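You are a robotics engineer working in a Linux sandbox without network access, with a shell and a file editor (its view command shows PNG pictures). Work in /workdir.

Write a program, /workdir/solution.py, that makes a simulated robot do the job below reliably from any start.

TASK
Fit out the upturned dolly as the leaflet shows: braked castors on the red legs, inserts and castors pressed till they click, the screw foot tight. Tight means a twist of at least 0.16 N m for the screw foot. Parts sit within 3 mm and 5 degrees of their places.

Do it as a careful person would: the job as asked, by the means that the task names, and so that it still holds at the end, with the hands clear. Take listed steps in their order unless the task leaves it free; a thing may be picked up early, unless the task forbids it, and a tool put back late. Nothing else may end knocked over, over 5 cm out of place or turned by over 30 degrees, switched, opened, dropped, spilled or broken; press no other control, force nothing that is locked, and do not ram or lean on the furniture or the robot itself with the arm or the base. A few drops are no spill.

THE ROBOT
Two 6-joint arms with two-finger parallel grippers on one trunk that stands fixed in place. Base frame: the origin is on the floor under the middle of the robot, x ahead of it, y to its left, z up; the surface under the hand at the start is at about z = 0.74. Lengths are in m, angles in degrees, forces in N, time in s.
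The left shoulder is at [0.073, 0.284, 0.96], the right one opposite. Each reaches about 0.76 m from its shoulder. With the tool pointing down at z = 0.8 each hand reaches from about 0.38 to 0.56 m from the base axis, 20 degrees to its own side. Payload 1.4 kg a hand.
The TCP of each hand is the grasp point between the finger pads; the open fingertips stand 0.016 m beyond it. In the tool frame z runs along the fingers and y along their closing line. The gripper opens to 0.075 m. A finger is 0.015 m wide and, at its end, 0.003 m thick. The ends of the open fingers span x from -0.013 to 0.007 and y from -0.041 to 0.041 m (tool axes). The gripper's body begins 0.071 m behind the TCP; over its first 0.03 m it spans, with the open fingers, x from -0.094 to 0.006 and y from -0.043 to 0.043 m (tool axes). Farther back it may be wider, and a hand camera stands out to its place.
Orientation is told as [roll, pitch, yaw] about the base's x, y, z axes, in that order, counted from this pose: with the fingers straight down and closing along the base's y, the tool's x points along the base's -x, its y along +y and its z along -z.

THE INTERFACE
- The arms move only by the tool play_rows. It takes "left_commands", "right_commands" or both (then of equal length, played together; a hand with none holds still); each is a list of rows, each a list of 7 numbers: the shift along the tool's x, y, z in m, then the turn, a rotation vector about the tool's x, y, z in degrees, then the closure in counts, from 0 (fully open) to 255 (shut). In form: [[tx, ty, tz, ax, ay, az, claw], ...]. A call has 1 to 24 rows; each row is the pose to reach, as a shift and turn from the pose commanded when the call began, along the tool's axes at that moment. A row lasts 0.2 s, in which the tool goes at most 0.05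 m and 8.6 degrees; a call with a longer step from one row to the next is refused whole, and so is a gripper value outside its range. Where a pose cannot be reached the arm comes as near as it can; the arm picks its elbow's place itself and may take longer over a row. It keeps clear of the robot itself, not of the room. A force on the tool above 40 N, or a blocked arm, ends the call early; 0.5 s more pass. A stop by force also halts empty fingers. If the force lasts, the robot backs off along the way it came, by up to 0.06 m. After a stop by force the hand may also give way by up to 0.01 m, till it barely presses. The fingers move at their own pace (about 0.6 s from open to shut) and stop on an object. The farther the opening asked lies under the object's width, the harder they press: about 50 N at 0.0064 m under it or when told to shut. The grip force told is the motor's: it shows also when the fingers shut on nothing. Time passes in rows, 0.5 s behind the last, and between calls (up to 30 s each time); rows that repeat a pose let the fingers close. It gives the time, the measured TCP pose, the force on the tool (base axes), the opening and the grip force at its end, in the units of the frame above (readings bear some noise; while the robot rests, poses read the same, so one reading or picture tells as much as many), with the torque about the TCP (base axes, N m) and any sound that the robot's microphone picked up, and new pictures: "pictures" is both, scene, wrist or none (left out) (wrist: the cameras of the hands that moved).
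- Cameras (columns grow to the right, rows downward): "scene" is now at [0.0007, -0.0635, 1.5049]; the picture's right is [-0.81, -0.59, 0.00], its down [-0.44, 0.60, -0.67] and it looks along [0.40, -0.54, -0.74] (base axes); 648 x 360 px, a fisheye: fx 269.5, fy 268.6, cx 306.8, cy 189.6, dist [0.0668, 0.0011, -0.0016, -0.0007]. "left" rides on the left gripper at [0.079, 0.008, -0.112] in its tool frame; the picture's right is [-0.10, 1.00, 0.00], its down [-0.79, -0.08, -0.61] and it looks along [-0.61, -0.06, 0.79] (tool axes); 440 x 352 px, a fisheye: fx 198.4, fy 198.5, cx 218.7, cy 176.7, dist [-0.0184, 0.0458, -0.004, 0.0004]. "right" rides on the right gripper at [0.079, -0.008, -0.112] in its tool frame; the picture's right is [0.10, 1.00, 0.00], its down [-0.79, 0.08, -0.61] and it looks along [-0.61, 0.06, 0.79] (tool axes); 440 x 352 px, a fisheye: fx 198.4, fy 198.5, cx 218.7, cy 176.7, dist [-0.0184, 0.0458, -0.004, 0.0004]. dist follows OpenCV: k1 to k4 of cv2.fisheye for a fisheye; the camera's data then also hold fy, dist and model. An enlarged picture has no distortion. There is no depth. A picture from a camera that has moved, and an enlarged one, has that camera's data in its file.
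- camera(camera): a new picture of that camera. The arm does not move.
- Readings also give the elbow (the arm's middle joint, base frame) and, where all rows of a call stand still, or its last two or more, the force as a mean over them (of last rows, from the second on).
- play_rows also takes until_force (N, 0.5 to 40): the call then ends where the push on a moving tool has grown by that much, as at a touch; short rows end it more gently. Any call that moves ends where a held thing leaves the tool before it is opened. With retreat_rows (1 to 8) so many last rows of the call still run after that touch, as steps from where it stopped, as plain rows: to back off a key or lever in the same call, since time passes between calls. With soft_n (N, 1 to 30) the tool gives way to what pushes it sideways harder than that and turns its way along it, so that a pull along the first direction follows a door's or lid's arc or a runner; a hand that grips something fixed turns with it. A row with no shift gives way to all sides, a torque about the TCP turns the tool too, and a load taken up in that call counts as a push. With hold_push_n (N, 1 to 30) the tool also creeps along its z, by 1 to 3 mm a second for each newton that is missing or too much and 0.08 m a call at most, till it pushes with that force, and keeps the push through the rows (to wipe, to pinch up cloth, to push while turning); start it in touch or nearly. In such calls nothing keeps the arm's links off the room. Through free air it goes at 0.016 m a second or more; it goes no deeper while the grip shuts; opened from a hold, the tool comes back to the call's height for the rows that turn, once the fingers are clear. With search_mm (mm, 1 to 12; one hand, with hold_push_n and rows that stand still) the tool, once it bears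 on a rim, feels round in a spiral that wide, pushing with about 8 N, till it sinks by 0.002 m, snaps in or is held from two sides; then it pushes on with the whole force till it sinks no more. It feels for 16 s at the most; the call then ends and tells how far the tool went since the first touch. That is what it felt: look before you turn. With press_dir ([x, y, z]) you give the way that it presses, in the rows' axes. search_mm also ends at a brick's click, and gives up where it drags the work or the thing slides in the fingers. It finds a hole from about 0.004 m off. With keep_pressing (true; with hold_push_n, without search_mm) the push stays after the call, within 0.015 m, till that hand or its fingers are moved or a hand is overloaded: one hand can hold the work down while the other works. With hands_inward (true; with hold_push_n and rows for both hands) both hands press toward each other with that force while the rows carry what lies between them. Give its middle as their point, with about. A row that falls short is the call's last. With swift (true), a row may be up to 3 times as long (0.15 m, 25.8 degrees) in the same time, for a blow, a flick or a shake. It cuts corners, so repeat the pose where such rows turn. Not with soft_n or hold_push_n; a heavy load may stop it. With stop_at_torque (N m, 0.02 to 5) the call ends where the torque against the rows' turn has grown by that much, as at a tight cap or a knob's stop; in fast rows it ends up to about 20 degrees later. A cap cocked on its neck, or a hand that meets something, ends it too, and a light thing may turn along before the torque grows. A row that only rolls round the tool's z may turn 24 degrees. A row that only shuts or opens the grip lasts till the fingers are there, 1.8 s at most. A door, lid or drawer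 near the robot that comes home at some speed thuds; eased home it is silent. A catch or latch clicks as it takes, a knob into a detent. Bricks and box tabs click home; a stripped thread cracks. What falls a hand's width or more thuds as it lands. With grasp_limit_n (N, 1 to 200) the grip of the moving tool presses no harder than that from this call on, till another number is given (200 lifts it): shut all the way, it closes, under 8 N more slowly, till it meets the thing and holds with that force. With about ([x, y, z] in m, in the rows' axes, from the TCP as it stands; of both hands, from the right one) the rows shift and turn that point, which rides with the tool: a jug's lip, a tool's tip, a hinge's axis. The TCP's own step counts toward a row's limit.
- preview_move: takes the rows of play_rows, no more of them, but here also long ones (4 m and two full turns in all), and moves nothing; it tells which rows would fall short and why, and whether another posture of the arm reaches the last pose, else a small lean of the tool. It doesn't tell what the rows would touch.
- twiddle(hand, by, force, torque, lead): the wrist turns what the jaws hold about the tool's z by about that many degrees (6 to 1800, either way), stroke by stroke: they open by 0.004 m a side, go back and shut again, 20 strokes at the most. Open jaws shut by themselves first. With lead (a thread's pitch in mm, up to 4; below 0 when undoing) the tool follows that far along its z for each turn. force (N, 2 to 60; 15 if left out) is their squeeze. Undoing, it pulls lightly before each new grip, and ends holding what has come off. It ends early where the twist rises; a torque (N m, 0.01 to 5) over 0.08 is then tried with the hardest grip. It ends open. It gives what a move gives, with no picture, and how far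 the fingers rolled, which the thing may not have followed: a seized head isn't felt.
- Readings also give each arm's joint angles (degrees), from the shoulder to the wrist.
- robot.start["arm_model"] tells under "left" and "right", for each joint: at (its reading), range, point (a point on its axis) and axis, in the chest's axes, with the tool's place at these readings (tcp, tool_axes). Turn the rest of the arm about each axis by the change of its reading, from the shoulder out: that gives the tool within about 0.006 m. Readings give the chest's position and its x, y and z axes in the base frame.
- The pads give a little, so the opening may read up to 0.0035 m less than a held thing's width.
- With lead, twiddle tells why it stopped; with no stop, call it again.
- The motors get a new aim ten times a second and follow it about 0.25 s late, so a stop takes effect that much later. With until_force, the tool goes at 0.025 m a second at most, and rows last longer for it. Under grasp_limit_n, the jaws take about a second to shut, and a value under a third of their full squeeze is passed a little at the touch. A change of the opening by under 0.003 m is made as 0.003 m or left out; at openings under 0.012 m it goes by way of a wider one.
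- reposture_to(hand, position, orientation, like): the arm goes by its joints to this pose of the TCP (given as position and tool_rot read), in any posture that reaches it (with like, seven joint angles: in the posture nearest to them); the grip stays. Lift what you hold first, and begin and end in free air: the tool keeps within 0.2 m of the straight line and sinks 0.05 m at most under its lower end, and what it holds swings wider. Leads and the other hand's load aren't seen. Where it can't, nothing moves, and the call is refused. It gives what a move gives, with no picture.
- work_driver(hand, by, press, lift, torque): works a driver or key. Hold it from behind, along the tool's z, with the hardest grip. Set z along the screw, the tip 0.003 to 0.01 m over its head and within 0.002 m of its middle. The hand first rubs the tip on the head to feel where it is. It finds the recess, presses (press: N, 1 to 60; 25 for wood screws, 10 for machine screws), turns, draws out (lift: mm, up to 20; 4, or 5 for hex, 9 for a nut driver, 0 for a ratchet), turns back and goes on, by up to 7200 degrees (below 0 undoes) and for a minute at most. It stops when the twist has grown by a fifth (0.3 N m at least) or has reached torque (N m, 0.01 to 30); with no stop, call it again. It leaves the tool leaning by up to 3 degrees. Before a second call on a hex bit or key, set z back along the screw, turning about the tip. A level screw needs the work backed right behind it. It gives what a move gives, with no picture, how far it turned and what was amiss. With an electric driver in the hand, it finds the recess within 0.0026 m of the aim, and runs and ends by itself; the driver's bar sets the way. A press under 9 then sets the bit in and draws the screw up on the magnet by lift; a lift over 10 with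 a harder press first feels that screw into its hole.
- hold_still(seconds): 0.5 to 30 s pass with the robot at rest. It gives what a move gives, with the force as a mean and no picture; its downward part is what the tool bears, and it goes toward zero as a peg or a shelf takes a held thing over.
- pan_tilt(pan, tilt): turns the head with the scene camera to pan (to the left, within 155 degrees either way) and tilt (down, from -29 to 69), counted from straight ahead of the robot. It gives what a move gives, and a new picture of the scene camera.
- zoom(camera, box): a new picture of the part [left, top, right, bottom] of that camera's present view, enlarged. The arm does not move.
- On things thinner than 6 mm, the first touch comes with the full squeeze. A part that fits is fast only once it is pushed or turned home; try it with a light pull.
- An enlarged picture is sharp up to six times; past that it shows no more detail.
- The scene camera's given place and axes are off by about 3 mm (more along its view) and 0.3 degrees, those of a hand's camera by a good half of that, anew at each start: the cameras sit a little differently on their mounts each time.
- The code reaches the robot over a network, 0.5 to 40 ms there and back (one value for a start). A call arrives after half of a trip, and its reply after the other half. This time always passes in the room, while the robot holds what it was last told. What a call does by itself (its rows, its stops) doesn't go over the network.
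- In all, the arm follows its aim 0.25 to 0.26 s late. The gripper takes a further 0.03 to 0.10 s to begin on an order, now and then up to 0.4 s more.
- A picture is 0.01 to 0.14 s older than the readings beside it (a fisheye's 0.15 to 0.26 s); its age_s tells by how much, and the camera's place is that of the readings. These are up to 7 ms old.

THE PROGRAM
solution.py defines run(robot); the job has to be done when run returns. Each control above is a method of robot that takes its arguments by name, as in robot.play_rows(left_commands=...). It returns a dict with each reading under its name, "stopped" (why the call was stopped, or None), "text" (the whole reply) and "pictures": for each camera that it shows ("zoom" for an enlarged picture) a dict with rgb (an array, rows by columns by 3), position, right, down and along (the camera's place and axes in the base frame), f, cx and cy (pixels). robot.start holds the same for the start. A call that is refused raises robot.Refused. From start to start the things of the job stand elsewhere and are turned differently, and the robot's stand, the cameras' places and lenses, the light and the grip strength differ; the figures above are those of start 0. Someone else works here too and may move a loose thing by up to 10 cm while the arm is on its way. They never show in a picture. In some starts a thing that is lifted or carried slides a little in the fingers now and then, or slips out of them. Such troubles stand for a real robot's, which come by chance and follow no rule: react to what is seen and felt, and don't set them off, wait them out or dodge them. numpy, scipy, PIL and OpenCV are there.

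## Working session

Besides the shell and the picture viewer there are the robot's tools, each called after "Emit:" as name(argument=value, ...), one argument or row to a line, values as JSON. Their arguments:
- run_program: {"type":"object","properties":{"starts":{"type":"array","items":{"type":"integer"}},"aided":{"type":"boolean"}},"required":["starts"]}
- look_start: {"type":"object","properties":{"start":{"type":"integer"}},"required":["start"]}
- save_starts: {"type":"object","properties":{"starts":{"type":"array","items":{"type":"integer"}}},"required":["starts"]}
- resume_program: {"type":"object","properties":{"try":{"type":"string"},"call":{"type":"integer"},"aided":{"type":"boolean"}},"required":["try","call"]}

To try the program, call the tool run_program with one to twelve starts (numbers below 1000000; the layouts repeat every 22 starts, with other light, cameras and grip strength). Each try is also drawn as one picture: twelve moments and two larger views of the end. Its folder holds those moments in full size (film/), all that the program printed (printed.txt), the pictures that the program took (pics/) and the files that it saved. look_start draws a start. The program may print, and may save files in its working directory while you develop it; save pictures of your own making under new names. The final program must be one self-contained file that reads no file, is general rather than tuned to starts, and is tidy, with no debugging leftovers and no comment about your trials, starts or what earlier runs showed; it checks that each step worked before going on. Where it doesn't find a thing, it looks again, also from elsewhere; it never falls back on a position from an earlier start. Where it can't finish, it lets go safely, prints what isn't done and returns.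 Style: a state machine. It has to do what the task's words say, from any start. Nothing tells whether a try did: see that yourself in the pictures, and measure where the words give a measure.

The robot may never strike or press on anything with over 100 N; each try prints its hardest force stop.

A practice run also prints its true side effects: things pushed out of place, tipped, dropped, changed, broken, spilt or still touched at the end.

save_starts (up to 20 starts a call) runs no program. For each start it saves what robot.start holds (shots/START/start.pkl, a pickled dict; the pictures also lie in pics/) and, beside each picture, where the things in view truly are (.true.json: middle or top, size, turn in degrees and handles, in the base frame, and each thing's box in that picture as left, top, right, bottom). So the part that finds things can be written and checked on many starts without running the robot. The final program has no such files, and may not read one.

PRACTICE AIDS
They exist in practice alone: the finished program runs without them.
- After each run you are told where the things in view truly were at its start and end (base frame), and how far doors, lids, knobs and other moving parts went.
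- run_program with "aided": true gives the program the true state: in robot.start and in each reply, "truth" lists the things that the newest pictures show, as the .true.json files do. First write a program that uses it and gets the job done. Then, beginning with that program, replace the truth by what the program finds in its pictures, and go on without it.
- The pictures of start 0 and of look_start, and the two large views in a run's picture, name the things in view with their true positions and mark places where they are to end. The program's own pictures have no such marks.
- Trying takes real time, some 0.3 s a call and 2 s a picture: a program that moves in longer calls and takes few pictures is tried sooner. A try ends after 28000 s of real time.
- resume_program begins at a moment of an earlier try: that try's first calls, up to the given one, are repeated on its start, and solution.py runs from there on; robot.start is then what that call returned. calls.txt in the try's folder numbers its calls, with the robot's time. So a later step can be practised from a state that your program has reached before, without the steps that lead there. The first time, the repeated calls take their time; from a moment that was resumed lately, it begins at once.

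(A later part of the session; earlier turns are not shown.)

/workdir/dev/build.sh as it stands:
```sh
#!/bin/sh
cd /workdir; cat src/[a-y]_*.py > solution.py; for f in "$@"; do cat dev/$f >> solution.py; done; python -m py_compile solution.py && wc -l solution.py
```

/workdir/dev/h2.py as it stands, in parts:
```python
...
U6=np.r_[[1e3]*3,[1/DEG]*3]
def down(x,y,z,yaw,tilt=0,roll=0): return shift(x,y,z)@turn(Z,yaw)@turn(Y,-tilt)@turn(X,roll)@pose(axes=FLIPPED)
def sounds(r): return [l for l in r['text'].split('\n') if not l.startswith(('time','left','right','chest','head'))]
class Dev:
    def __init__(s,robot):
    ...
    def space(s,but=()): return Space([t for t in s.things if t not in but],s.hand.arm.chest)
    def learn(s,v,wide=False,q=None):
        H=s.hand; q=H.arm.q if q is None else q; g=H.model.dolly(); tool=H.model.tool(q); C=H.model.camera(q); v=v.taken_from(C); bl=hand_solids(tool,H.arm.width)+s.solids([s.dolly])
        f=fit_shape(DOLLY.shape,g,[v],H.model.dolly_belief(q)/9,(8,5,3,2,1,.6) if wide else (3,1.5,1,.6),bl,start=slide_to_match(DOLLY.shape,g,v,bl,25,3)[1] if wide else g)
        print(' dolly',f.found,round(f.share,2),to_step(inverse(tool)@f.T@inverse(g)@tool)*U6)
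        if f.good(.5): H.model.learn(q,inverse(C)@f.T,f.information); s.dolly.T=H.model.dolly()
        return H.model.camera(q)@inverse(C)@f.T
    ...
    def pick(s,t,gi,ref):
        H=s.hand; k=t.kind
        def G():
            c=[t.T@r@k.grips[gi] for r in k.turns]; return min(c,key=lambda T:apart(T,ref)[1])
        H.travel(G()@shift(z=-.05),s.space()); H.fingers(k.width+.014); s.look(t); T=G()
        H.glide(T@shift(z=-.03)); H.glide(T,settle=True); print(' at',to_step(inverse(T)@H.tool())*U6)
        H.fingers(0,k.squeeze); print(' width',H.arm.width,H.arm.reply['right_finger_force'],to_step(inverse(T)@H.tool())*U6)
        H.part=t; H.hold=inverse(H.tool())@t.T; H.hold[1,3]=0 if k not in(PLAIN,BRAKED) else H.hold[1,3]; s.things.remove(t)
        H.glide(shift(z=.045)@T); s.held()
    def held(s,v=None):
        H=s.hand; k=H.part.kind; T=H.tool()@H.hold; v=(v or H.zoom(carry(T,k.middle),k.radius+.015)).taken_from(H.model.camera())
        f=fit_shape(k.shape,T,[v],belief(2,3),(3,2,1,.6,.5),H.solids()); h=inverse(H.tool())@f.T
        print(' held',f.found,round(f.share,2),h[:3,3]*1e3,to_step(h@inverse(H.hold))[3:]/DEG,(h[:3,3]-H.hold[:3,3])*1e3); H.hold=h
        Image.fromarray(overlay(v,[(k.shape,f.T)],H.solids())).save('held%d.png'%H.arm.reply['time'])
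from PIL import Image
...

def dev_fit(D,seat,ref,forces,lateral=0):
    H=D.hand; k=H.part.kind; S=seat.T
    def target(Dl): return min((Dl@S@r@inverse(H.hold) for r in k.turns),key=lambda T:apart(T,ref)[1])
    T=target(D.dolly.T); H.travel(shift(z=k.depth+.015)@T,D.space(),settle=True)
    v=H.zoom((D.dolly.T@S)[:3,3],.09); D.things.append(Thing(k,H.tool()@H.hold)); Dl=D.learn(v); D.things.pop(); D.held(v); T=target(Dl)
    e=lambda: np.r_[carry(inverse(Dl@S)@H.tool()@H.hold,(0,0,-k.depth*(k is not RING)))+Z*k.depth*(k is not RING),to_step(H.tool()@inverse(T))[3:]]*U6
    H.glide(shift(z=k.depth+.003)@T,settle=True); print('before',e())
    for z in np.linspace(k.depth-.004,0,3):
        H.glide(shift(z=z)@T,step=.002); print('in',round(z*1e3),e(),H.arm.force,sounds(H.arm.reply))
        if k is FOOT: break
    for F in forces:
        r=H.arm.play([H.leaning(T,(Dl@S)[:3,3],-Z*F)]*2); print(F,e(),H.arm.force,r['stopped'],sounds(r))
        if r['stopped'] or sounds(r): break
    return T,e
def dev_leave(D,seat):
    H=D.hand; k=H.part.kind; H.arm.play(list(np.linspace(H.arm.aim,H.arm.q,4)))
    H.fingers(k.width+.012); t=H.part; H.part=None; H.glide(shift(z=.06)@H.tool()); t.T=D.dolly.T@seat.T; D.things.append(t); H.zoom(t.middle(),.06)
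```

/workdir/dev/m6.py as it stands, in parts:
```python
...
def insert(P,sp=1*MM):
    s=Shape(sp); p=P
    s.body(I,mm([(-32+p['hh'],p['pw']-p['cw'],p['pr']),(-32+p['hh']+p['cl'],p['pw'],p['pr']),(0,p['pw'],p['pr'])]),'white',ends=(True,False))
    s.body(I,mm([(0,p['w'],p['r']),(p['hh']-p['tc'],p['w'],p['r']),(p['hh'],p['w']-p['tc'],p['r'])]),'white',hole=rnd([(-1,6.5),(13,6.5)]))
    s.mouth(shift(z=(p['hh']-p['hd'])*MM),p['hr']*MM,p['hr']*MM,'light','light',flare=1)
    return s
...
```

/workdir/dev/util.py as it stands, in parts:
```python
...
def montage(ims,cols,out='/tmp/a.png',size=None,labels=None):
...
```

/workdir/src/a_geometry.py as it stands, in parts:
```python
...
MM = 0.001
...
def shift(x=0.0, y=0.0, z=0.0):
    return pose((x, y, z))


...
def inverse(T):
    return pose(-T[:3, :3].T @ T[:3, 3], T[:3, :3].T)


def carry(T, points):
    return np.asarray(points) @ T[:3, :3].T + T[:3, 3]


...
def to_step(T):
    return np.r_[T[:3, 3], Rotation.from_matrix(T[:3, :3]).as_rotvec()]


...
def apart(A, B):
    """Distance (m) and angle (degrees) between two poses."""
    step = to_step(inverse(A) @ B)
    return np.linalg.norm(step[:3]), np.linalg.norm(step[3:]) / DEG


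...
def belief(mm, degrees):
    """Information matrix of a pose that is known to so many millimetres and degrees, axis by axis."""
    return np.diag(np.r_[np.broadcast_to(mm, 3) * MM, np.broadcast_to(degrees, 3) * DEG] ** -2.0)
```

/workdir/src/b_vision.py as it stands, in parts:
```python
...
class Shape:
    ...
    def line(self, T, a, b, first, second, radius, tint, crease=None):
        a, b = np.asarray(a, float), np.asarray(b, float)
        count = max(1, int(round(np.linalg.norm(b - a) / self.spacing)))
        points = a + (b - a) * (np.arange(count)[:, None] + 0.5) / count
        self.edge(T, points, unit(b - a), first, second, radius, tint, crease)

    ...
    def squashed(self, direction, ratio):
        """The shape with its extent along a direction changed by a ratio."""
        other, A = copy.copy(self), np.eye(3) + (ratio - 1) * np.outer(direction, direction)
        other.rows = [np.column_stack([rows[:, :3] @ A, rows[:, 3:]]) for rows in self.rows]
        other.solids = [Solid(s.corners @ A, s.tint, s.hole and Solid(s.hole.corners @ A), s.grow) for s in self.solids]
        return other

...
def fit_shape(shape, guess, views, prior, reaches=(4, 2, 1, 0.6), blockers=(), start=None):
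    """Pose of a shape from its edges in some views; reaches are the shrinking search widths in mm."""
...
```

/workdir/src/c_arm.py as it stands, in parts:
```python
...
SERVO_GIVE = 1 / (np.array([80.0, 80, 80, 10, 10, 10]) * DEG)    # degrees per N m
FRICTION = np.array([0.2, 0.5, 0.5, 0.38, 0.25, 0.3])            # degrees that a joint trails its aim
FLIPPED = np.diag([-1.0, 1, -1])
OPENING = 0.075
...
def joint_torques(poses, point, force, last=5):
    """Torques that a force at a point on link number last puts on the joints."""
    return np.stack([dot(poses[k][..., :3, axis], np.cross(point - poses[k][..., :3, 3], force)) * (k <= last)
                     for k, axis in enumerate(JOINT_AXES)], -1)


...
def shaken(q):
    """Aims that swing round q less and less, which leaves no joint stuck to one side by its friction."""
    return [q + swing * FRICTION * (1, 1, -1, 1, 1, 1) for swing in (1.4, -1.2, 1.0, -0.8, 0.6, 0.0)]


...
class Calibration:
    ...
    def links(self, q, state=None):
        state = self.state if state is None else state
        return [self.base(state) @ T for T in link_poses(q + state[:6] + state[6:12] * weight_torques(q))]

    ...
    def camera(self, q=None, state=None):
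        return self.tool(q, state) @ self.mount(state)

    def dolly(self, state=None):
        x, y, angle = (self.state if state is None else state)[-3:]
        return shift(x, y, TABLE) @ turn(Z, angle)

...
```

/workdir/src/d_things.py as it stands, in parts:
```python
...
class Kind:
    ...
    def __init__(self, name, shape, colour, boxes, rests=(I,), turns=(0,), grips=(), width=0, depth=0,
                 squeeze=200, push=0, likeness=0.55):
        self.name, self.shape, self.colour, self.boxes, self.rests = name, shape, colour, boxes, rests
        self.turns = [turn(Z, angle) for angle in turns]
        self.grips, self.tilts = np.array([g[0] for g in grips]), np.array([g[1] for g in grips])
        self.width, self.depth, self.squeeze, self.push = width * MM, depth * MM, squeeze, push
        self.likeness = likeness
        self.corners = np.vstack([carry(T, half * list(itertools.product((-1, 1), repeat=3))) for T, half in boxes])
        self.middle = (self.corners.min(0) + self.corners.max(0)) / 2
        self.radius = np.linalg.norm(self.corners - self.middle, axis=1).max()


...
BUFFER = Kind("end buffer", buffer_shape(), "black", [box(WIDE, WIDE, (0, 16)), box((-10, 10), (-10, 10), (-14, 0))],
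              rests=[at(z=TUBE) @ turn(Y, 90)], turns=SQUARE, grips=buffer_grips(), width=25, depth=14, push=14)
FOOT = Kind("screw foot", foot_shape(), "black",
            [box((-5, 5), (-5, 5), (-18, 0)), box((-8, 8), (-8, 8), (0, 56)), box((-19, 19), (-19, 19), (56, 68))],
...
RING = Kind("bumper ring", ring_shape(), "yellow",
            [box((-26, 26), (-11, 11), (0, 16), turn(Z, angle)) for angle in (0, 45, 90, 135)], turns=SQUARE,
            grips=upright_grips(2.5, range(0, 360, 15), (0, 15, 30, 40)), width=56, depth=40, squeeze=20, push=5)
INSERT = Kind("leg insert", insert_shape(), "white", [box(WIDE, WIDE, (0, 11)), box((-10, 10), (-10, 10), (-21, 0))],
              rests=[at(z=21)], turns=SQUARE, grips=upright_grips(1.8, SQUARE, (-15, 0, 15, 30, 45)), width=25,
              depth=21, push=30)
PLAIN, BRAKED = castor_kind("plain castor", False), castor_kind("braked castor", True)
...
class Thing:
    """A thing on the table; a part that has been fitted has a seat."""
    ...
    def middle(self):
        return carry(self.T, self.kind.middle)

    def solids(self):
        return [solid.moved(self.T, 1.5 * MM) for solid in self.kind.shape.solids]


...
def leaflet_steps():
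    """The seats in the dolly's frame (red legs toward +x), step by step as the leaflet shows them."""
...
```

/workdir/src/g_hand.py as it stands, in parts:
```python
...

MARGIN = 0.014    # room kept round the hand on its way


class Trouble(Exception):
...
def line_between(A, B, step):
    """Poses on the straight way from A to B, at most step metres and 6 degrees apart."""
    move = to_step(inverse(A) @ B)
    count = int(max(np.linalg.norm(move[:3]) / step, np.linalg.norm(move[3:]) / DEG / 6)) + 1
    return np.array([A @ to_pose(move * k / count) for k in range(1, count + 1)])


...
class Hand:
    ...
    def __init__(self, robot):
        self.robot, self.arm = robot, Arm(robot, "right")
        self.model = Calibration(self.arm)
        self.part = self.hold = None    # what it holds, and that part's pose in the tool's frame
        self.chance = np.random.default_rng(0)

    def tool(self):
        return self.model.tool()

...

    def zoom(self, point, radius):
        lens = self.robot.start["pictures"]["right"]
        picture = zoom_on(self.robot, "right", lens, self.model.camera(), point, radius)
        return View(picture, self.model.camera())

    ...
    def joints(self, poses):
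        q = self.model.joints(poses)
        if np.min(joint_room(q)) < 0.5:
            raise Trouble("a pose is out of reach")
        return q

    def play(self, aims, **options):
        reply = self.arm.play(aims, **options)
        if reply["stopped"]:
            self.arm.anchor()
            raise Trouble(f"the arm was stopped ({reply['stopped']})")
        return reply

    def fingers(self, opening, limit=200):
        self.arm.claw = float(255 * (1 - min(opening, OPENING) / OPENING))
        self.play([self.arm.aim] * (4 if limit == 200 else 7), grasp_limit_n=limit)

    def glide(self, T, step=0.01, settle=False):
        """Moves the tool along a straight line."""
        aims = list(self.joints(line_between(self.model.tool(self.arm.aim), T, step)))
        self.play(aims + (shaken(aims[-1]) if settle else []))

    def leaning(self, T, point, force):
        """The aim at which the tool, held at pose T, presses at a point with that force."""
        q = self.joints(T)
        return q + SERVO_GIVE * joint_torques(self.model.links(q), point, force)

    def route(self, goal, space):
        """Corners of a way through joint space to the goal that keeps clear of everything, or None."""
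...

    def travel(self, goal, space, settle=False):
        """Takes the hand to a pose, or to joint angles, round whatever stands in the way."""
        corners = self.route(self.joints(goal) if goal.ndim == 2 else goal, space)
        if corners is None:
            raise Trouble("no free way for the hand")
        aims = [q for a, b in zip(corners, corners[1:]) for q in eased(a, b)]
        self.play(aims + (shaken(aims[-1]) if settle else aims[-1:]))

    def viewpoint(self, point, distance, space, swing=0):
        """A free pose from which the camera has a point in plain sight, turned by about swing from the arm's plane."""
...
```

View /tmp/a.png

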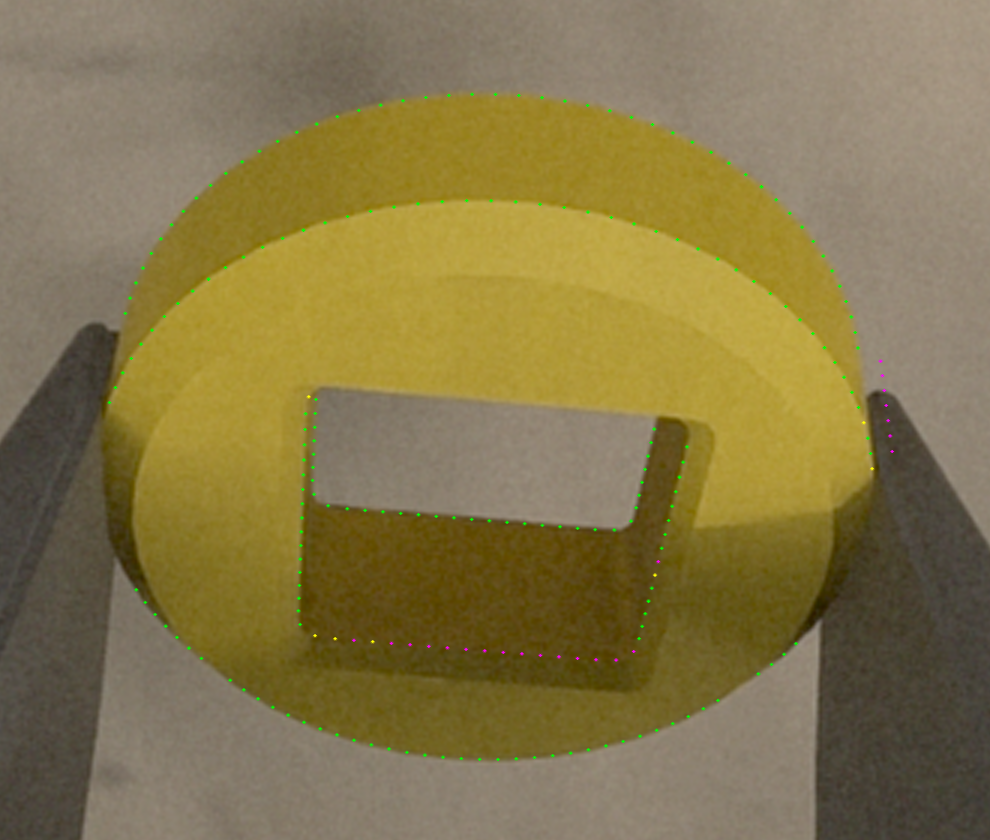

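```bash
cd /workdir; python - <<'E'
s=open('src/g_hand.py').read()
s=s.replace('''        self.chance = np.random.default_rng(0)
''','''        self.bias = np.zeros(6)         # what the aims have to add for the joints to rest where they should
        self.chance = np.random.default_rng(0)
''')
s=s.replace('''    def glide(self, T, step=0.01, settle=False):
        """Moves the tool along a straight line."""
        aims = list(self.joints(line_between(self.model.tool(self.arm.aim), T, step)))
        self.play(aims + (shaken(aims[-1]) if settle else []))
''','''    def line_to(self, T, step):
        return self.joints(line_between(self.model.tool(self.arm.aim - self.bias), T, step)) + self.bias

    def glide(self, T, step=0.01):
        """Moves the tool along a straight line."""
        self.play(self.line_to(T, step))

    def settle(self, T, within=0.4 * MM):
        """Glides to a pose in free air and works off what the joints' friction and sag leave."""
        q, way = self.joints(T), list(self.line_to(T, 0.01))
        for _ in range(4):
            self.play(way + shaken(q + self.bias))
            way = []
            if apart(self.tool(), T)[0] < within:
                break
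            self.bias = np.clip(self.bias + 0.8 * (q - self.arm.q), -1.5 * FRICTION, 1.5 * FRICTION)

    def creep(self, poses, point=None, force=0):
        """Goes through poses with a tremor that frees the joints, and presses at a point with a force."""
        q = self.joints(poses)
        if point is not None:
            q = q + SERVO_GIVE * joint_torques(self.model.links(q), point, force)
        return self.play(q + self.bias + TREMOR * (-1) ** np.arange(len(q))[:, None])
''')
s=s.replace('''        return q + SERVO_GIVE * joint_torques(self.model.links(q), point, force)

    def route''','''        return q + self.bias + SERVO_GIVE * joint_torques(self.model.links(q), point, force)

    def route''')
s=s.replace('''    def travel(self, goal, space, settle=False):''','''    def travel(self, goal, space):''')
s=s.replace('''self.play(aims + (shaken(aims[-1]) if settle else aims[-1:]))''','''self.play(aims + aims[-1:])''')
s=s.replace('''    def zoom(self, point, radius):''','''    def load_shape(self):
        """The held part's shape as the grip squashes it."""
        kind = self.part.kind
        ratio = min((self.arm.width + PAD_GIVE) / kind.width, 1.0)
        return kind.shape.squashed(self.hold[1, :3], ratio) if kind.soft else kind.shape

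    def zoom(self, point, radius):''')
s=s.replace('''MARGIN = 0.014    # room kept round the hand on its way
''','''MARGIN = 0.014       # room kept round the hand on its way
PAD_GIVE = 0.0015    # by which the opening reads less than a held thing's width
''')
open('src/g_hand.py','w').write(s)
s=open('src/c_arm.py').read()
s=s.replace('''FLIPPED =''','''TREMOR = FRICTION * (1, 1, -1, 1, 1, 1)
FLIPPED =''',1)
s=s.replace("swing * FRICTION * (1, 1, -1, 1, 1, 1) for","swing * TREMOR for")
open('src/c_arm.py','w').write(s)
s=open('src/d_things.py').read()
s=s.replace("squeeze=200, push=0, likeness=0.55):","squeeze=200, push=0, soft=False, likeness=0.55):").replace("self.likeness = likeness","self.soft, self.likeness = soft, likeness")
s=s.replace("width=25, depth=14, push=14)","width=25, depth=14,\n              squeeze=20, push=5, soft=True)").replace("squeeze=20, push=5)","squeeze=7, push=4, soft=True)")
open('src/d_things.py','w').write(s)
s=open('dev/h2.py').read()
s=s.replace("H.glide(T,settle=True)","H.settle(T)").replace("f=fit_shape(k.shape,T,[v],belief(2,3)","f=fit_shape(H.load_shape(),T,[v],belief(1.5,3)").replace("[(k.shape,f.T)]","[(H.load_shape(),f.T)]")
s=s[:s.index('def dev_fit')]+'''def dev_fit(D,seat,ref,forces,lateral=0):
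    H=D.hand; k=H.part.kind; S=seat.T
    def target(Dl): return min((Dl@S@r@inverse(H.hold) for r in k.turns),key=lambda T:apart(T,ref)[1])
    T=target(D.dolly.T); H.travel(shift(z=k.depth+.012)@T,D.space())
    v=H.zoom((D.dolly.T@S)[:3,3],.09); D.things.append(Thing(k,H.tool()@H.hold)); Dl=D.learn(v); D.things.pop(); D.held(v); T=target(Dl)
    e=lambda: np.r_[carry(inverse(Dl@S)@H.tool()@H.hold,(0,0,-k.depth*(k is not RING)))+Z*k.depth*(k is not RING),to_step(H.tool()@inverse(T))[3:]]*U6
    t0=H.arm.reply['time']; H.settle(shift(z=k.depth+.004)@T); print('before',e(),H.bias,H.arm.reply['time']-t0)
    z0=k.depth+.004
    for z in (k.depth+.001,k.depth-.004,k.depth/2,0):
        H.creep(line_between(shift(z=z0)@T,shift(z=z)@T,.0012)); z0=z; print('in',round(z*1e3),e(),H.arm.force,sounds(H.arm.reply))
        if e()[2]-z*1e3>4: break
    for F in forces:
        A=shift(z=max(e()[2]*MM-.002,0))@T
        r=H.creep(np.array([A]*3),(Dl@S)[:3,3],-Z*F); print(F,e(),H.arm.force,r['stopped'],sounds(r))
        if r['stopped'] or sounds(r): break
    return T,e
def dev_leave(D,seat):
    H=D.hand; k=H.part.kind; H.arm.play(list(np.linspace(H.arm.aim,H.arm.q,4)))
    H.fingers(k.width+.012); t=H.part; H.part=None; H.glide(shift(z=.06)@H.tool()); t.T=D.dolly.T@seat.T; v=H.zoom(t.middle(),.08)
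    f=fit_shape(k.shape,t.T,[v],belief(2,3),(4,2,1,.6),H.solids()+D.solids()); D.things.append(t); Dl=D.learn(v); print('  seated',f.found,f.share,to_step(inverse(Dl@seat.T)@H.model.camera()@inverse(v.camera)@f.T)*U6)
'''
open('dev/h2.py','w').write(s)
E
cat > dev/t15.py <<'E'

def run(robot):
    D=Dev(robot); H=D.hand; steps=leaflet_steps()
    near=lambda k,p: min((t for t in D.things if t.kind is k),key=lambda t:np.linalg.norm(t.T[:2,3]-p))
    D.pick(near(RING,(.42,0)),1,down(0,0,0,45)); seat=steps[2][2]
    T,e=dev_fit(D,seat,down(0,0,0,0),(2,4)); dev_leave(D,seat)
    D.pick(near(INSERT,(.29,-.62)),1,down(0,0,0,-45)); seat=steps[3][2]
    T,e=dev_fit(D,seat,down(0,0,0,-10),(3,6,9,12,16,20,24,28,32)); dev_leave(D,seat)
    D.pick(near(BRAKED,(.36,-.13)),1,down(0,0,0,0)); seat=steps[5][0]
    T,e=dev_fit(D,seat,down(0,0,0,-10),(3,6,9,12,16,20,24,28,32)); dev_leave(D,seat)
    p=(D.dolly.T@seat.T)[:3,3]; H.travel(H.viewpoint(p,.12,D.space(),0),D.space()); H.zoom(p,.07)
E
dev/build.sh h2.py t15.py
```

```text
1275 solution.py
```

Emit:
run_program(
  starts=[1],
)

```text
start 1: the program ran to its end; ended at 208 s after 121 calls; force stops 0; side effects: none; picture: runs/024_start1/film.png
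truly, at the start (base frame, m): end buffer middle [0.246, -0.753, 0.752], turned -110.0 degrees; bumper ring middle [0.236, -0.017, 0.748], turned -85.0 degrees; end buffer middle [0.301, -0.751, 0.752], turned 83.0 degrees; bumper ring middle [0.317, 0.023, 0.748], turned -83.0 degrees; end buffer middle [0.469, -0.767, 0.752], turned -92.0 degrees; bumper ring middle [0.424, 0.024, 0.748], turned -108.0 degrees; end buffer middle [0.475, -0.719, 0.752], turned 83.0 degrees; bumper ring middle [0.538, -0.011, 0.748], turned -83.0 degrees; leg insert middle [0.216, -0.692, 0.756], turned -112.0 degrees; plain castor middle [0.296, -0.13, 0.792], turned -87.0 degrees; leg insert middle [0.294, -0.626, 0.756], turned -125.0 degrees; plain castor middle [0.482, -0.122, 0.792], turned -87.0 degrees; leg insert middle [0.477, -0.652, 0.756], turned -99.0 degrees; braked castor middle [0.359, -0.131, 0.792], turned -87.0 degrees; leg insert middle [0.378, -0.71, 0.756], turned -59.0 degrees; braked castor middle [0.544, -0.122, 0.792], turned -87.0 degrees
truly, at the end (base frame, m): end buffer middle [0.246, -0.753, 0.752], turned -110.0 degrees; bumper ring middle [0.236, -0.017, 0.748], turned -85.0 degrees; end buffer middle [0.301, -0.751, 0.752], turned 83.0 degrees; bumper ring middle [0.317, 0.023, 0.748], turned -83.0 degrees; end buffer middle [0.469, -0.767, 0.752], turned -92.0 degrees; bumper ring middle [0.279, -0.511, 0.773], turned -180.0 degrees; end buffer middle [0.475, -0.719, 0.752], turned 83.0 degrees; bumper ring middle [0.538, -0.011, 0.748], turned -83.0 degrees; leg insert middle [0.216, -0.692, 0.756], turned -112.0 degrees; plain castor middle [0.296, -0.13, 0.792], turned -87.0 degrees; leg insert middle [0.28, -0.512, 0.8], turned -90.0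 degrees; plain castor middle [0.482, -0.122, 0.792], turned -87.0 degrees; leg insert middle [0.477, -0.652, 0.756], turned -99.0 degrees; braked castor middle [0.28, -0.526, 0.839], turned -89.0 degrees; leg insert middle [0.378, -0.71, 0.756], turned -59.0 degrees; braked castor middle [0.544, -0.122, 0.792], turned -87.0 degrees
0.3  -0.08 -0.49]
before [-0.8   0.08 25.22  0.23  0.19  0.06] [-0.02 -0.16  0.13 -0.19 -0.06 -0.19] 7.799999999999997
in 22 [-0.02  1.08 22.66 -0.26  0.19  0.15] [-2.1  2.1  0.6] []
in 17 [ 0.48  0.46 16.37  0.04  0.09 -0.25] [-4.7  4.2  1.1] []
in 10 [ 0.74  0.28 10.85 -0.47 -0.59  0.05] [ 0.9 -0.5  1.2] []
in 0 [-0.55  0.97  0.74 -0.06  0.19 -0.15] [-2.5  1.6  0.6] []
3 [-0.39  1.83  0.06 -0.16  0.09 -0.05] [-2.9  1.2  3.4] None []
6 [-0.25  1.55 -0.14 -0.07 -0.11  0.15] [-0.7 -1.   6. ] None []
9 [-0.32  1.45 -0.34  0.03 -0.11  0.26] [-0.9  0.2  8. ] None []
12 [-0.42  1.31 -0.74  0.03 -0.2   0.26] [ 0.8 -1.6 11.3] None []
16 [-0.27  1.05 -0.95  0.13 -0.11 -0.14] [ 2.8 -2.3 14.8] None []
20 [-0.86  1.78 -1.24  0.42 -0.31  0.26] [-0.6 -0.3 19.1] None []
24 [-0.8   1.62 -1.44  0.32 -0.21  0.36] [ 0.2  0.  22.3] None []
28 [-0.66  1.23 -1.75  0.42 -0.21  0.26] [-0.2  1.  26. ] None []
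32 [-3.51 -0.6  -4.18  0.82  0.18  0.26] [ 0.  -1.7 29.4] None []
 dolly 147 0.75 [-0.38  0.01  0.11  0.05  0.11  0.04]
  seated 123 1.0 [ 0.26  0.65 -0.71 -1.08 -0.39  0.22]
 look braked castor 0.7598684210526315 [-1.97  2.09  6.33]
 at [ 0.43  0.81  0.16 -0.09 -0.04 -0.15]
 width 0.049 58.4 [ 0.66  0.22  0.76  0.01 -0.14 -0.05]
 held 186 0.74 [-0.56 14.35 46.28] [-0.24  0.15  0.55] [0.   0.26 0.04]
 dolly 231 0.82 [-0.11  0.17  0.38  0.09  0.01 -0.11]
 held 174 0.69 [-0.52 14.37 46.41] [-0.08  0.17  0.45] [0.04 0.02 0.12]
before [-0.48  0.39 25.78 -0.15  0.01 -0.09] [-0.07 -0.18 -0.18  0.08  0.12 -0.07] 7.700000000000017
in 23 [-0.2   1.13 23.41 -0.05  0.11 -0.29] [-1.6  0.1 -0.9] []
in 18 [ 0.28  0.19 17.31 -0.06  0.41  0.21] [-5.3  3.6 -1.5] []
in 11 [ 0.95 -0.92 11.02 -0.15 -0.08  0.11] [ 3.5 -1.5 -0.7] []
in 0 [ 1.62 -0.47  1.43 -0.25 -0.18  0.11] [ 1.9 -0.2  0.4] []
3 [ 0.59  0.12  0.67  0.04  0.41 -0.09] [-2.1  1.   1.3] None []
6 [ 0.71  0.04  0.34 -0.15  0.21 -0.09] [ 0.4 -0.7  4.8] None []
9 [ 0.51  0.19 -0.06 -0.16  0.41  0.  ] [-3.2  2.6  7.4] None []
12 [ 0.8  -0.18 -0.15 -0.06  0.41 -0.09] [-1.5  0.6  9.7] None []
16 [ 0.51 -0.06 -0.46 -0.15  0.21 -0.09] [-0.3 -0.4 14. ] None []
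20 [ 0.49 -0.29 -0.84 -0.06  0.31  0.01] [-0.1  0.  17. ] None []
24 [ 0.27 -0.31 -1.11  0.14  0.51  0.01] [-1.4  3.2 20.8] None []
28 [ 0.37 -0.09 -1.3   0.14  0.31  0.01] [-0.4  0.1 25.2] None []
32 [-1.26 -1.31 -3.37  0.34  0.61  0.01] [-1.5  0.4 27.8] None []
 dolly 177 0.75 [ 0.78 -0.25  0.06  0.1   0.02  0.26]
  seated 220 0.7189542483660131 [ 0.37 -0.47  0.59 -0.61 -0.35  0.88]
```

Emit:
run_program(
  starts=[1],
)

```text
start 1: the program ran to its end; ended at 92 s after 57 calls; force stops 0; side effects: none; picture: runs/025_start1/film.png
truly, at the start (base frame, m): end buffer middle [0.246, -0.753, 0.752], turned -110.0 degrees; bumper ring middle [0.236, -0.017, 0.748], turned -85.0 degrees; end buffer middle [0.301, -0.751, 0.752], turned 83.0 degrees; bumper ring middle [0.317, 0.023, 0.748], turned -83.0 degrees; end buffer middle [0.469, -0.767, 0.752], turned -92.0 degrees; bumper ring middle [0.424, 0.024, 0.748], turned -108.0 degrees; end buffer middle [0.475, -0.719, 0.752], turned 83.0 degrees; bumper ring middle [0.538, -0.011, 0.748], turned -83.0 degrees; leg insert middle [0.216, -0.692, 0.756], turned -112.0 degrees; plain castor middle [0.296, -0.13, 0.792], turned -87.0 degrees; leg insert middle [0.294, -0.626, 0.756], turned -125.0 degrees; plain castor middle [0.482, -0.122, 0.792], turned -87.0 degrees; leg insert middle [0.477, -0.652, 0.756], turned -99.0 degrees; braked castor middle [0.359, -0.131, 0.792], turned -87.0 degrees; leg insert middle [0.378, -0.71, 0.756], turned -59.0 degrees; braked castor middle [0.544, -0.122, 0.792], turned -87.0 degrees
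truly, at the end (base frame, m): end buffer middle [0.246, -0.753, 0.752], turned -110.0 degrees; bumper ring middle [0.236, -0.017, 0.748], turned -85.0 degrees; end buffer middle [0.301, -0.751, 0.752], turned 83.0 degrees; bumper ring middle [0.317, 0.023, 0.748], turned -83.0 degrees; end buffer middle [0.469, -0.767, 0.752], turned -92.0 degrees; bumper ring middle [0.424, 0.024, 0.748], turned -108.0 degrees; end buffer middle [0.475, -0.719, 0.752], turned 83.0 degrees; bumper ring middle [0.538, -0.011, 0.748], turned -83.0 degrees; leg insert middle [0.216, -0.692, 0.756], turned -112.0 degrees; plain castor middle [0.296, -0.13, 0.792], turned -87.0 degrees; leg insert middle [0.28, -0.512, 0.8], turned -89.0 degrees; plain castor middle [0.482, -0.122, 0.792], turned -87.0 degrees; leg insert middle [0.477, -0.652, 0.756], turned -99.0 degrees; braked castor middle [0.359, -0.131, 0.792], turned -87.0 degrees; leg insert middle [0.378, -0.71, 0.756], turned -59.0 degrees; braked castor middle [0.544, -0.122, 0.792], turned -87.0 degrees
.8, -0.5], 'chest axes': [[1.0, 0.0, 0.0], [0.0, 1.0, 0.0], [0.0, 0.0, 1.0]], 'right_ft_torque': [0.0, 0.01, -0.03], 'stopped': None}
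KEYS {'right_mean force': [2.5, -2.57, -0.42]}
 look leg insert 1.0 [ 0.58 -0.78  0.21]
 at [-0.53  0.2  -1.22 -0.   -0.12  0.09]
 width 0.0235 58.6 [-0.7  -0.04 -1.22 -0.   -0.11  0.19]
 held 134 0.97 [ 0.1  -0.08 18.17] [0.78 0.29 0.43] [-0.64 -0.08 -0.85]
 dolly 292 0.88 [-0.89 -0.39 -1.21  0.25 -0.12  0.01]
 held 124 0.91 [ 0.29 -0.08 18.04] [0.06 0.52 0.11] [ 0.19 -0.01 -0.13]
before [-0.33 -0.1  24.66  0.21  0.01  0.14] [-0.1  -0.07 -0.01 -0.1  -0.02 -0.05] 7.700000000000003
in 22 [-0.02  0.31 22.96  0.02  0.3  -0.27] [-3.1  2.6  0.5] []
in 17 [ 0.76  1.02 17.79  0.01  0.   -0.17] [-1.2 -0.7 -0.7] []
in 10 [ 1.15 -0.05 10.26 -0.2  -0.49 -0.07] [ 1.4 -0.6  0.2] []
in 0 [ 0.07  0.8  -0.45  0.01  0.3  -0.17] [-1.2 -0.2  0. ] []
3 [ 0.05  0.85 -1.5  -0.29 -0.1  -0.27] [-2.   1.3  1.2] None []
6 [-0.11  1.23 -1.91 -0.19  0.1   0.03] [-2.   2.   5.1] None []
9 [ 0.2   1.2  -2.03  0.1  -0.    0.04] [-1.4  1.1  7.6] None []
12 [-0.34  1.4  -2.02  0.   -0.    0.13] [-1.1  0.7 10.8] None []
16 [ 0.26  0.96 -2.22  0.   -0.1   0.03] [-0.2 -0.3 13.8] None []
20 [ 0.54  0.5  -2.54  0.2  -0.   -0.06] [-0.7  0.5 18. ] None []
24 [-0.1   0.84 -3.03  0.1   0.1   0.13] [-0.6  0.7 20.9] None []
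28 [-0.43  0.92 -3.35  0.3   0.29  0.04] [-0.1  0.3 24.8] None []
30 [-0.85  0.13 -3.65  0.5   0.29  0.04] [-0.6 -0.5 25.6] None []
32 [-2.45 -1.18 -5.76  0.8   0.48  0.04] [-0.8  0.4 28.3] None []
35 [-2.43 -3.1  -7.48  1.1   0.68 -0.16] [-0.6  0.6 30.4] None []
time: 87.5
left_position: [0.2996, 0.3796, 0.9696]
left_tool_rot: [0.0, 0.1, 0.0]
left_ft_force: [0.8, 0.8, 0.3]
left_ft_torque: [0.01, 0.01, -0.01]
left_width: 0.0751
left_finger_force: 0.0
left_joint angles: [-15.7, 5.0, 0.0, 101.7, 73.3, 90.0, -15.7]
left_elbow: [0.1021, 0.312, 1.223]
right_position: [0.2774, -0.509, 0.8152]
right_tool_rot: [2.3, 0.5, -0.9]
right_ft_force: [-0.6, 0.6, 30.4]
right_ft_torque: [0.0, 0.03, 0.02]
right_width: 0.0235
right_finger_force: 59.1
right_joint angles: [-39.4, 25.8, 0.0, 112.5, 43.5, 88.5, -38.5]
right_elbow: [0.1638, -0.3859, 1.1978]
right joints allow a turn about the tool's z of: [160.0, -80.0]
chest position: [-0.0002, 0.0005, 0.96]
chest axes: [[1.0, 0.0, 0.0003], [0.0, 1.0, -0.0005], [-0.0003, 0.0005, 1.0]]
head pan, tilt: [-42.0, 58.0]
 dolly 184 0.78 [-1.79 -0.2  -1.01  0.2   0.02  0.15]
  seated 125 1.0 [-0.26  0.07 -0.78 -0.81  0.01  0.6 ]
```

```bash
cd /workdir; grep -c TEXT runs/025_start1/printed.txt; cat > dev/t17.py <<'E'

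def pull_test(D,seat,T,e,forces):
    H=D.hand; p=(D.dolly.T@seat.T)[:3,3]
    for F in forces:
        r=H.creep(np.array([T]*4),p,-Z*F); a=e()[2],H.arm.force[2]; s=sounds(r)
        H.creep(np.array([T]*3)); b=e()[2]
        r=H.creep(line_between(T,shift(z=.008)@T,.0015)); print(F,'pressed %.2f %.1f'%a,s,'rest %.2f'%b,'pulled %.2f'%e()[2],H.arm.force,sounds(r)); held=e()[2]-b<5
        H.creep(line_between(shift(z=.008)@T,T,.002))
        if held: break
def run(robot):
    D=Dev(robot); H=D.hand; steps=leaflet_steps()
    near=lambda k,p: min((t for t in D.things if t.kind is k),key=lambda t:np.linalg.norm(t.T[:2,3]-p))
    D.pick(near(INSERT,(.29,-.62)),1,down(0,0,0,-45)); seat=steps[3][2]
    T,e=dev_fit(D,seat,down(0,0,0,-10),()); pull_test(D,seat,T,e,(0,3,6,9,12,16,20,24,28)); dev_leave(D,seat)
    D.pick(near(BRAKED,(.36,-.13)),1,down(0,0,0,0)); seat=steps[5][0]
    T,e=dev_fit(D,seat,down(0,0,0,-10),()); pull_test(D,seat,T,e,(0,3,6,9,12,16,20,24,28)); dev_leave(D,seat)
E
dev/build.sh h2.py t17.py
```

```text
0
1280 solution.py
```

Emit:
run_program(
  starts=[1],
)

```text
start 1: the program ran to its end; ended at 215 s after 135 calls; force stops 0; side effects: none; picture: runs/026_start1/film.png
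truly, at the start (base frame, m): end buffer middle [0.246, -0.753, 0.752], turned -110.0 degrees; bumper ring middle [0.236, -0.017, 0.748], turned -85.0 degrees; end buffer middle [0.301, -0.751, 0.752], turned 83.0 degrees; bumper ring middle [0.317, 0.023, 0.748], turned -83.0 degrees; end buffer middle [0.469, -0.767, 0.752], turned -92.0 degrees; bumper ring middle [0.424, 0.024, 0.748], turned -108.0 degrees; end buffer middle [0.475, -0.719, 0.752], turned 83.0 degrees; bumper ring middle [0.538, -0.011, 0.748], turned -83.0 degrees; leg insert middle [0.216, -0.692, 0.756], turned -112.0 degrees; plain castor middle [0.296, -0.13, 0.792], turned -87.0 degrees; leg insert middle [0.294, -0.626, 0.756], turned -125.0 degrees; plain castor middle [0.482, -0.122, 0.792], turned -87.0 degrees; leg insert middle [0.477, -0.652, 0.756], turned -99.0 degrees; braked castor middle [0.359, -0.131, 0.792], turned -87.0 degrees; leg insert middle [0.378, -0.71, 0.756], turned -59.0 degrees; braked castor middle [0.544, -0.122, 0.792], turned -87.0 degrees
truly, at the end (base frame, m): end buffer middle [0.246, -0.753, 0.752], turned -110.0 degrees; bumper ring middle [0.236, -0.017, 0.748], turned -85.0 degrees; end buffer middle [0.301, -0.751, 0.752], turned 83.0 degrees; bumper ring middle [0.317, 0.023, 0.748], turned -83.0 degrees; end buffer middle [0.469, -0.767, 0.752], turned -92.0 degrees; bumper ring middle [0.424, 0.024, 0.748], turned -108.0 degrees; end buffer middle [0.475, -0.719, 0.752], turned 83.0 degrees; bumper ring middle [0.538, -0.011, 0.748], turned -83.0 degrees; leg insert middle [0.216, -0.692, 0.756], turned -112.0 degrees; plain castor middle [0.296, -0.13, 0.792], turned -87.0 degrees; leg insert middle [0.28, -0.512, 0.8], turned -90.0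 degrees; plain castor middle [0.482, -0.122, 0.792], turned -87.0 degrees; leg insert middle [0.477, -0.652, 0.756], turned -99.0 degrees; braked castor middle [0.281, -0.526, 0.839], turned -88.0 degrees; leg insert middle [0.378, -0.71, 0.756], turned -59.0 degrees; braked castor middle [0.544, -0.122, 0.792], turned -87.0 degrees
.54 -0.13 -1.  ]
 dolly 296 0.88 [-1.24 -0.64 -1.21  0.25 -0.07 -0.06]
 held 124 0.91 [ 0.69 -0.13 18.05] [0.05 0.44 0.11] [ 0.27 -0.   -0.18]
before [-0.34 -0.16 25.18  0.19 -0.02  0.01] [-0.05 -0.07 -0.05  0.1  -0.11  0.04] 5.899999999999999
in 22 [-0.16  0.46 22.29  0.19 -0.03 -0.09] [ 0.1  0.6 -0.2] []
in 17 [-1.04  0.86 17.81  0.29  0.17  0.01] [-2.   1.6  1.5] []
in 10 [ 0.69  0.42 11.08 -0.12 -0.52  0.  ] [ 3.  -0.9 -0.7] []
in 0 [-0.11  0.55  1.31 -0.01  0.17  0.  ] [-2.1  1.5  0. ] []
0 pressed 0.44 -1.1 [] rest 0.33 pulled 7.39 [ 1.5  0.3 -0.7] []
3 pressed -0.76 1.0 [] rest 1.48 pulled 8.20 [ 1.9 -1.5 -0.8] []
6 pressed -1.06 4.3 [] rest 1.10 pulled 8.21 [ 0.6 -0.8 -1.3] []
9 pressed -1.35 8.8 [] rest -0.37 pulled 7.29 [ 1.6 -1.8 -0.5] []
12 pressed -1.57 9.5 [] rest 0.02 pulled 7.19 [ 4.2  0.1 -2.9] []
16 pressed -2.14 14.9 [] rest 0.81 pulled 8.49 [ 1.9 -2.1 -0.1] []
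20 pressed -2.35 16.4 [] rest -0.47 pulled 7.69 [ 1.5 -0.6 -1.2] []
24 pressed -2.66 21.3 [] rest 1.10 pulled 8.60 [ 1.2 -0.6 -0.2] []
28 pressed -3.64 25.7 [] rest 0.33 pulled 6.39 [ 1.6 -0.3 -1. ] []
 dolly 183 0.79 [-0.08  0.19 -0.37  0.07  0.17 -0.05]
  seated 123 1.0 [-0.09  0.83 -1.12 -0.92 -0.02 -0.24]
 look braked castor 0.7744107744107744 [-2.36  2.27  5.3 ]
 at [ 0.39  0.61  0.12  0.04  0.16 -0.05]
 width 0.049 59.2 [ 0.51  0.31 -0.09  0.05  0.06 -0.15]
 held 189 0.75 [-0.46 13.99 46.  ] [0.12 0.09 0.35] [ 0.13 -0.03 -1.07]
 dolly 264 0.84 [-0.2   0.22 -0.04  0.18  0.05 -0.03]
 held 170 0.67 [-0.36 13.93 46.01] [-0.03  0.18  0.64] [ 0.1  -0.06  0.01]
before [ 1.3   0.44 25.96 -0.2  -0.07 -0.4 ] [-0.03 -0.26 -0.01  0.    0.1  -0.2 ] 8.099999999999994
in 23 [-0.34  0.31 23.1  -0.01  0.23  0.1 ] [-2.4  1.7 -0.7] []
in 18 [-0.76  0.17 18.   -0.11  0.13 -0.  ] [-1.7  0.7  0.4] []
in 11 [ 0.41 -0.26 11.14 -0.11 -0.37  0.1 ] [ 4.7 -4.3 -1.3] []
in 0 [ 0.68  0.05  1.45 -0.21 -0.17  0.2 ] [ 1.6 -1.3  0. ] []
0 pressed 1.23 -1.1 [] rest 0.76 pulled 6.12 [ 1.3 -0.6 -1.6] []
3 pressed 0.66 2.6 [] rest 0.81 pulled 7.78 [ 2.2 -0.6 -1.2] []
6 pressed 0.27 5.8 [] rest 0.74 pulled 7.31 [ 4.9 -4.  -1.3] []
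9 pressed 0.04 8.1 [] rest 0.88 pulled 6.43 [ 3.1 -2.7  0. ] []
12 pressed -0.31 10.7 [] rest 0.83 pulled 6.96 [ 0.9 -1.8 -1.8] []
16 pressed -0.69 13.7 [] rest 0.94 pulled 6.85 [ 5.3 -3.1 -1.1] []
20 pressed -0.73 16.1 [] rest 1.65 pulled 5.92 [ 1.  -0.5 -2.7] []
 dolly 221 0.81 [ 0.42 -0.27  0.05  0.11 -0.1   0.17]
  seated 217 0.7091503267973857 [ 0.08  0.08  0.71 -0.56 -0.48  0.98]
```

```bash
cd /workdir; rm -f /tmp/a.png; python - <<'E'
import sys; sys.path.insert(0,'dev')
from util import *
import glob,pickle
p=sorted(glob.glob('runs/024_start1/pics/*zoom.png'))
ims=[np.array(Image.open(x).convert('RGB')) for x in p[-7:]]
ims=[(255*(i/255.)**.6).astype(np.uint8) for i in ims]
montage([ims[0],ims[1],ims[4],ims[6]],2,size=600)
E
ls runs/00[2-6]*/pics | head -80 | tr '\n' ' '
```

```text
runs/002_start1/pics: 000_left.json 000_left.png 000_right.json 000_right.png 000_scene.json 000_scene.png  runs/003_start1/pics: 000_left.json 000_left.png 000_right.json 000_right.png 000_scene.json 000_scene.png 001_scene.json 001_scene.png 002_zoom.json 002_zoom.png 003_zoom.json 003_zoom.png 004_zoom.json 004_zoom.png 005_zoom.json 005_zoom.png 006_zoom.json 006_zoom.png 007_zoom.json 007_zoom.png  runs/004_start1/pics: 000_left.json 000_left.png 000_right.json 000_right.png 000_scene.json 000_scene.png 001_right.json 001_right.png 002_zoom.json 002_zoom.png 003_right.json 003_right.png 004_zoom.json 004_zoom.png 005_right.json 005_right.png 006_zoom.json 006_zoom.png 007_right.json 007_right.png 009_zoom.json 009_zoom.png 010_right.json 010_right.png 011_zoom.json 011_zoom.png 012_right.json 012_right.png 013_zoom.json 013_zoom.png 016_right.json 016_right.png 017_zoom.json 017_zoom.png 018_right.json 018_right.png 020_zoom.json 020_zoom.png 021_right.json 021_right.png 022_zoom.json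 022_zoom.png  runs/005_start1/pics: 000_left.json 000_left.png 000_right.json 000_right.png 000_scene.json 
```

View /tmp/a.png

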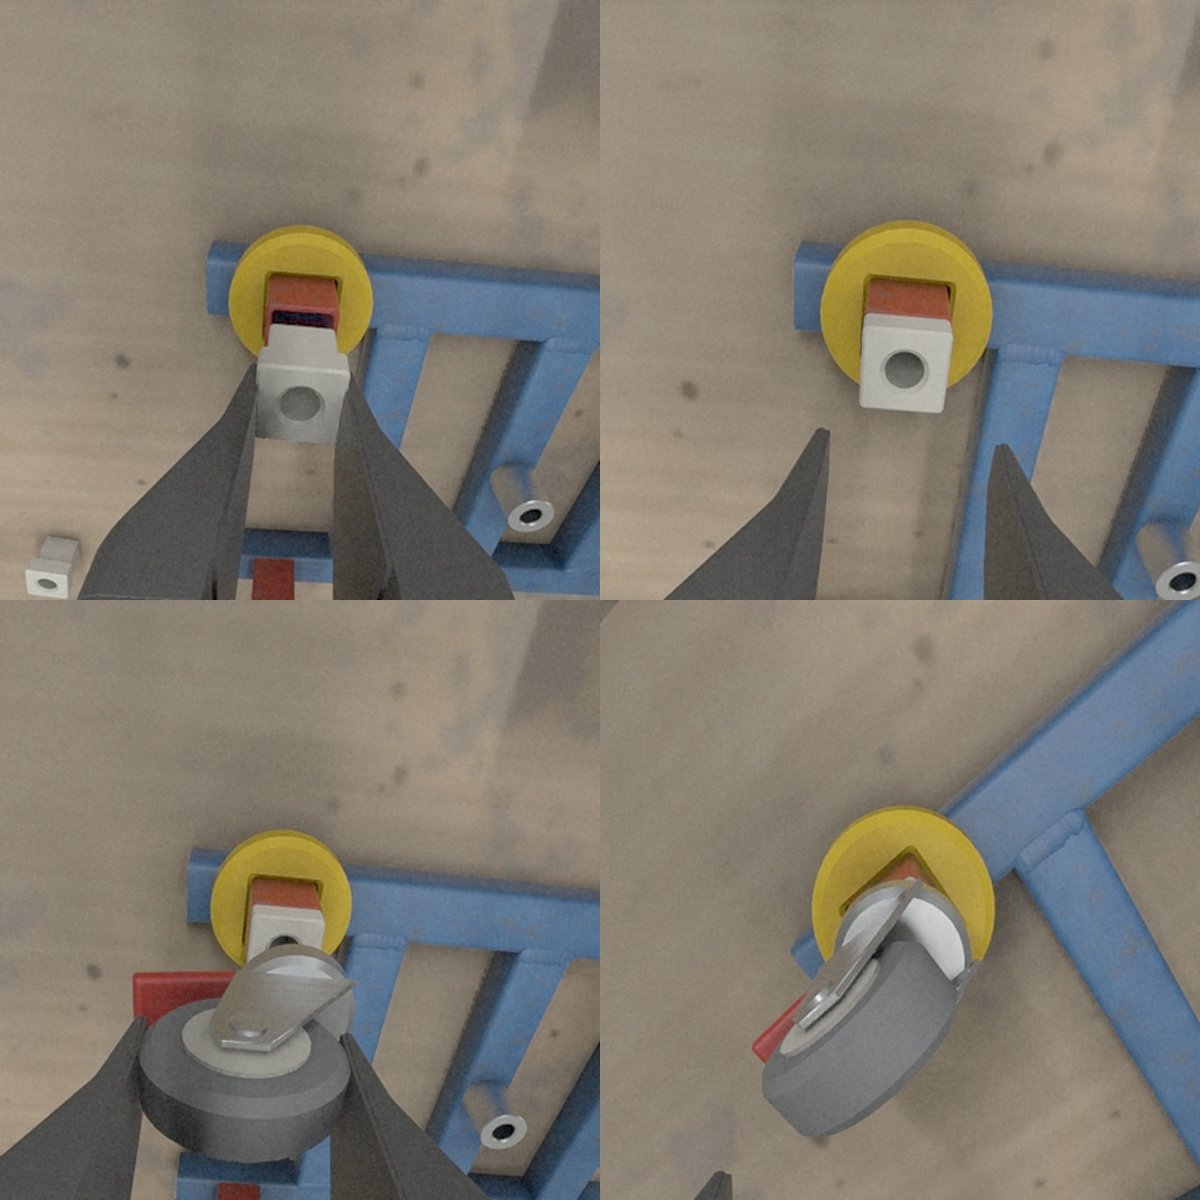

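```bash
cd /workdir; python - <<'E'
s=open('dev/h2.py').read()
s=s.replace("def sounds(r): return [l for l in r['text'].split('\\n') if not l.startswith(('time','left','right','chest','head'))]",
"KNOWN=('time','position','tool_rot','ft_force','ft_torque','width','finger_force','joint angles','elbow','joints allow','chest','head pan','mean force')\ndef sounds(r): return [l for l in r['text'].split('\\n') if not any(k in l.split(':')[0] for k in KNOWN)]")
open('dev/h2.py','w').write(s)
E
cat > dev/t18.py <<'E'

def pull_test(D,seat,T,e,forces):
    H=D.hand; p=(D.dolly.T@seat.T)[:3,3]
    for F in forces:
        r=H.creep(np.array([T]*6),p,-Z*F); a=e()[2],H.arm.force[2]; s=sounds(r)
        H.creep(np.array([T]*3)); b=e()[2]
        r=H.creep(line_between(T,shift(z=.008)@T,.0015)); print(F,'pressed %.2f %.1f'%a,s,'rest %.2f'%b,'pulled %.2f'%e()[2],H.arm.force,sounds(r)); held=e()[2]-b<3
        H.creep(line_between(shift(z=.008)@T,T,.002))
        if held: return True
def top_press(D,seat,top,forces):
    H=D.hand; p=carry(D.dolly.T@seat.T,top); T=down(*(p+Z*.016),-10); H.glide(shift(z=.03)@T); H.fingers(.010); H.settle(shift(z=.004)@T)
    for F in forces:
        r=H.creep(np.array([T]*6),p,-Z*F); print('top',F,(H.tool()[:3,3]-T[:3,3])*1e3,H.arm.force,sounds(r))
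    H.creep(np.array([T]*3)); H.glide(shift(z=.05)@T)
def run(robot):
    D=Dev(robot); H=D.hand; steps=leaflet_steps()
    old=H.arm.note
    def note(r):
        if sounds(r): print('TEXT',r['time'],sounds(r))
        return old(r)
    H.arm.note=note
    near=lambda k,p: min((t for t in D.things if t.kind is k),key=lambda t:np.linalg.norm(t.T[:2,3]-p))
    D.pick(near(RING,(.42,0)),1,down(0,0,0,45)); seat=steps[2][2]
    T,e=dev_fit(D,seat,down(0,0,0,0),(4,)); dev_leave(D,seat)
    D.pick(near(INSERT,(.29,-.62)),1,down(0,0,0,-45)); seat=steps[3][2]
    T,e=dev_fit(D,seat,down(0,0,0,-10),()); ok=pull_test(D,seat,T,e,(6,12,20,28)); dev_leave(D,seat)
    if not ok:
        top_press(D,seat,np.array([.009,0,.011]),(5,10,15,20,25,30,35))
        H.fingers(.039); H.glide(shift(z=.01)@T); H.settle(T); H.fingers(0); H.part=D.things[-1]; pull_test(D,seat,T,e,(0,)); dev_leave(D,seat)
    D.pick(near(BRAKED,(.36,-.13)),1,down(0,0,0,0)); seat=steps[5][0]
    T,e=dev_fit(D,seat,down(0,0,0,-10),()); pull_test(D,seat,T,e,(6,12,20,28)); dev_leave(D,seat)
E
dev/build.sh h2.py t18.py
```

```text
1296 solution.py
```

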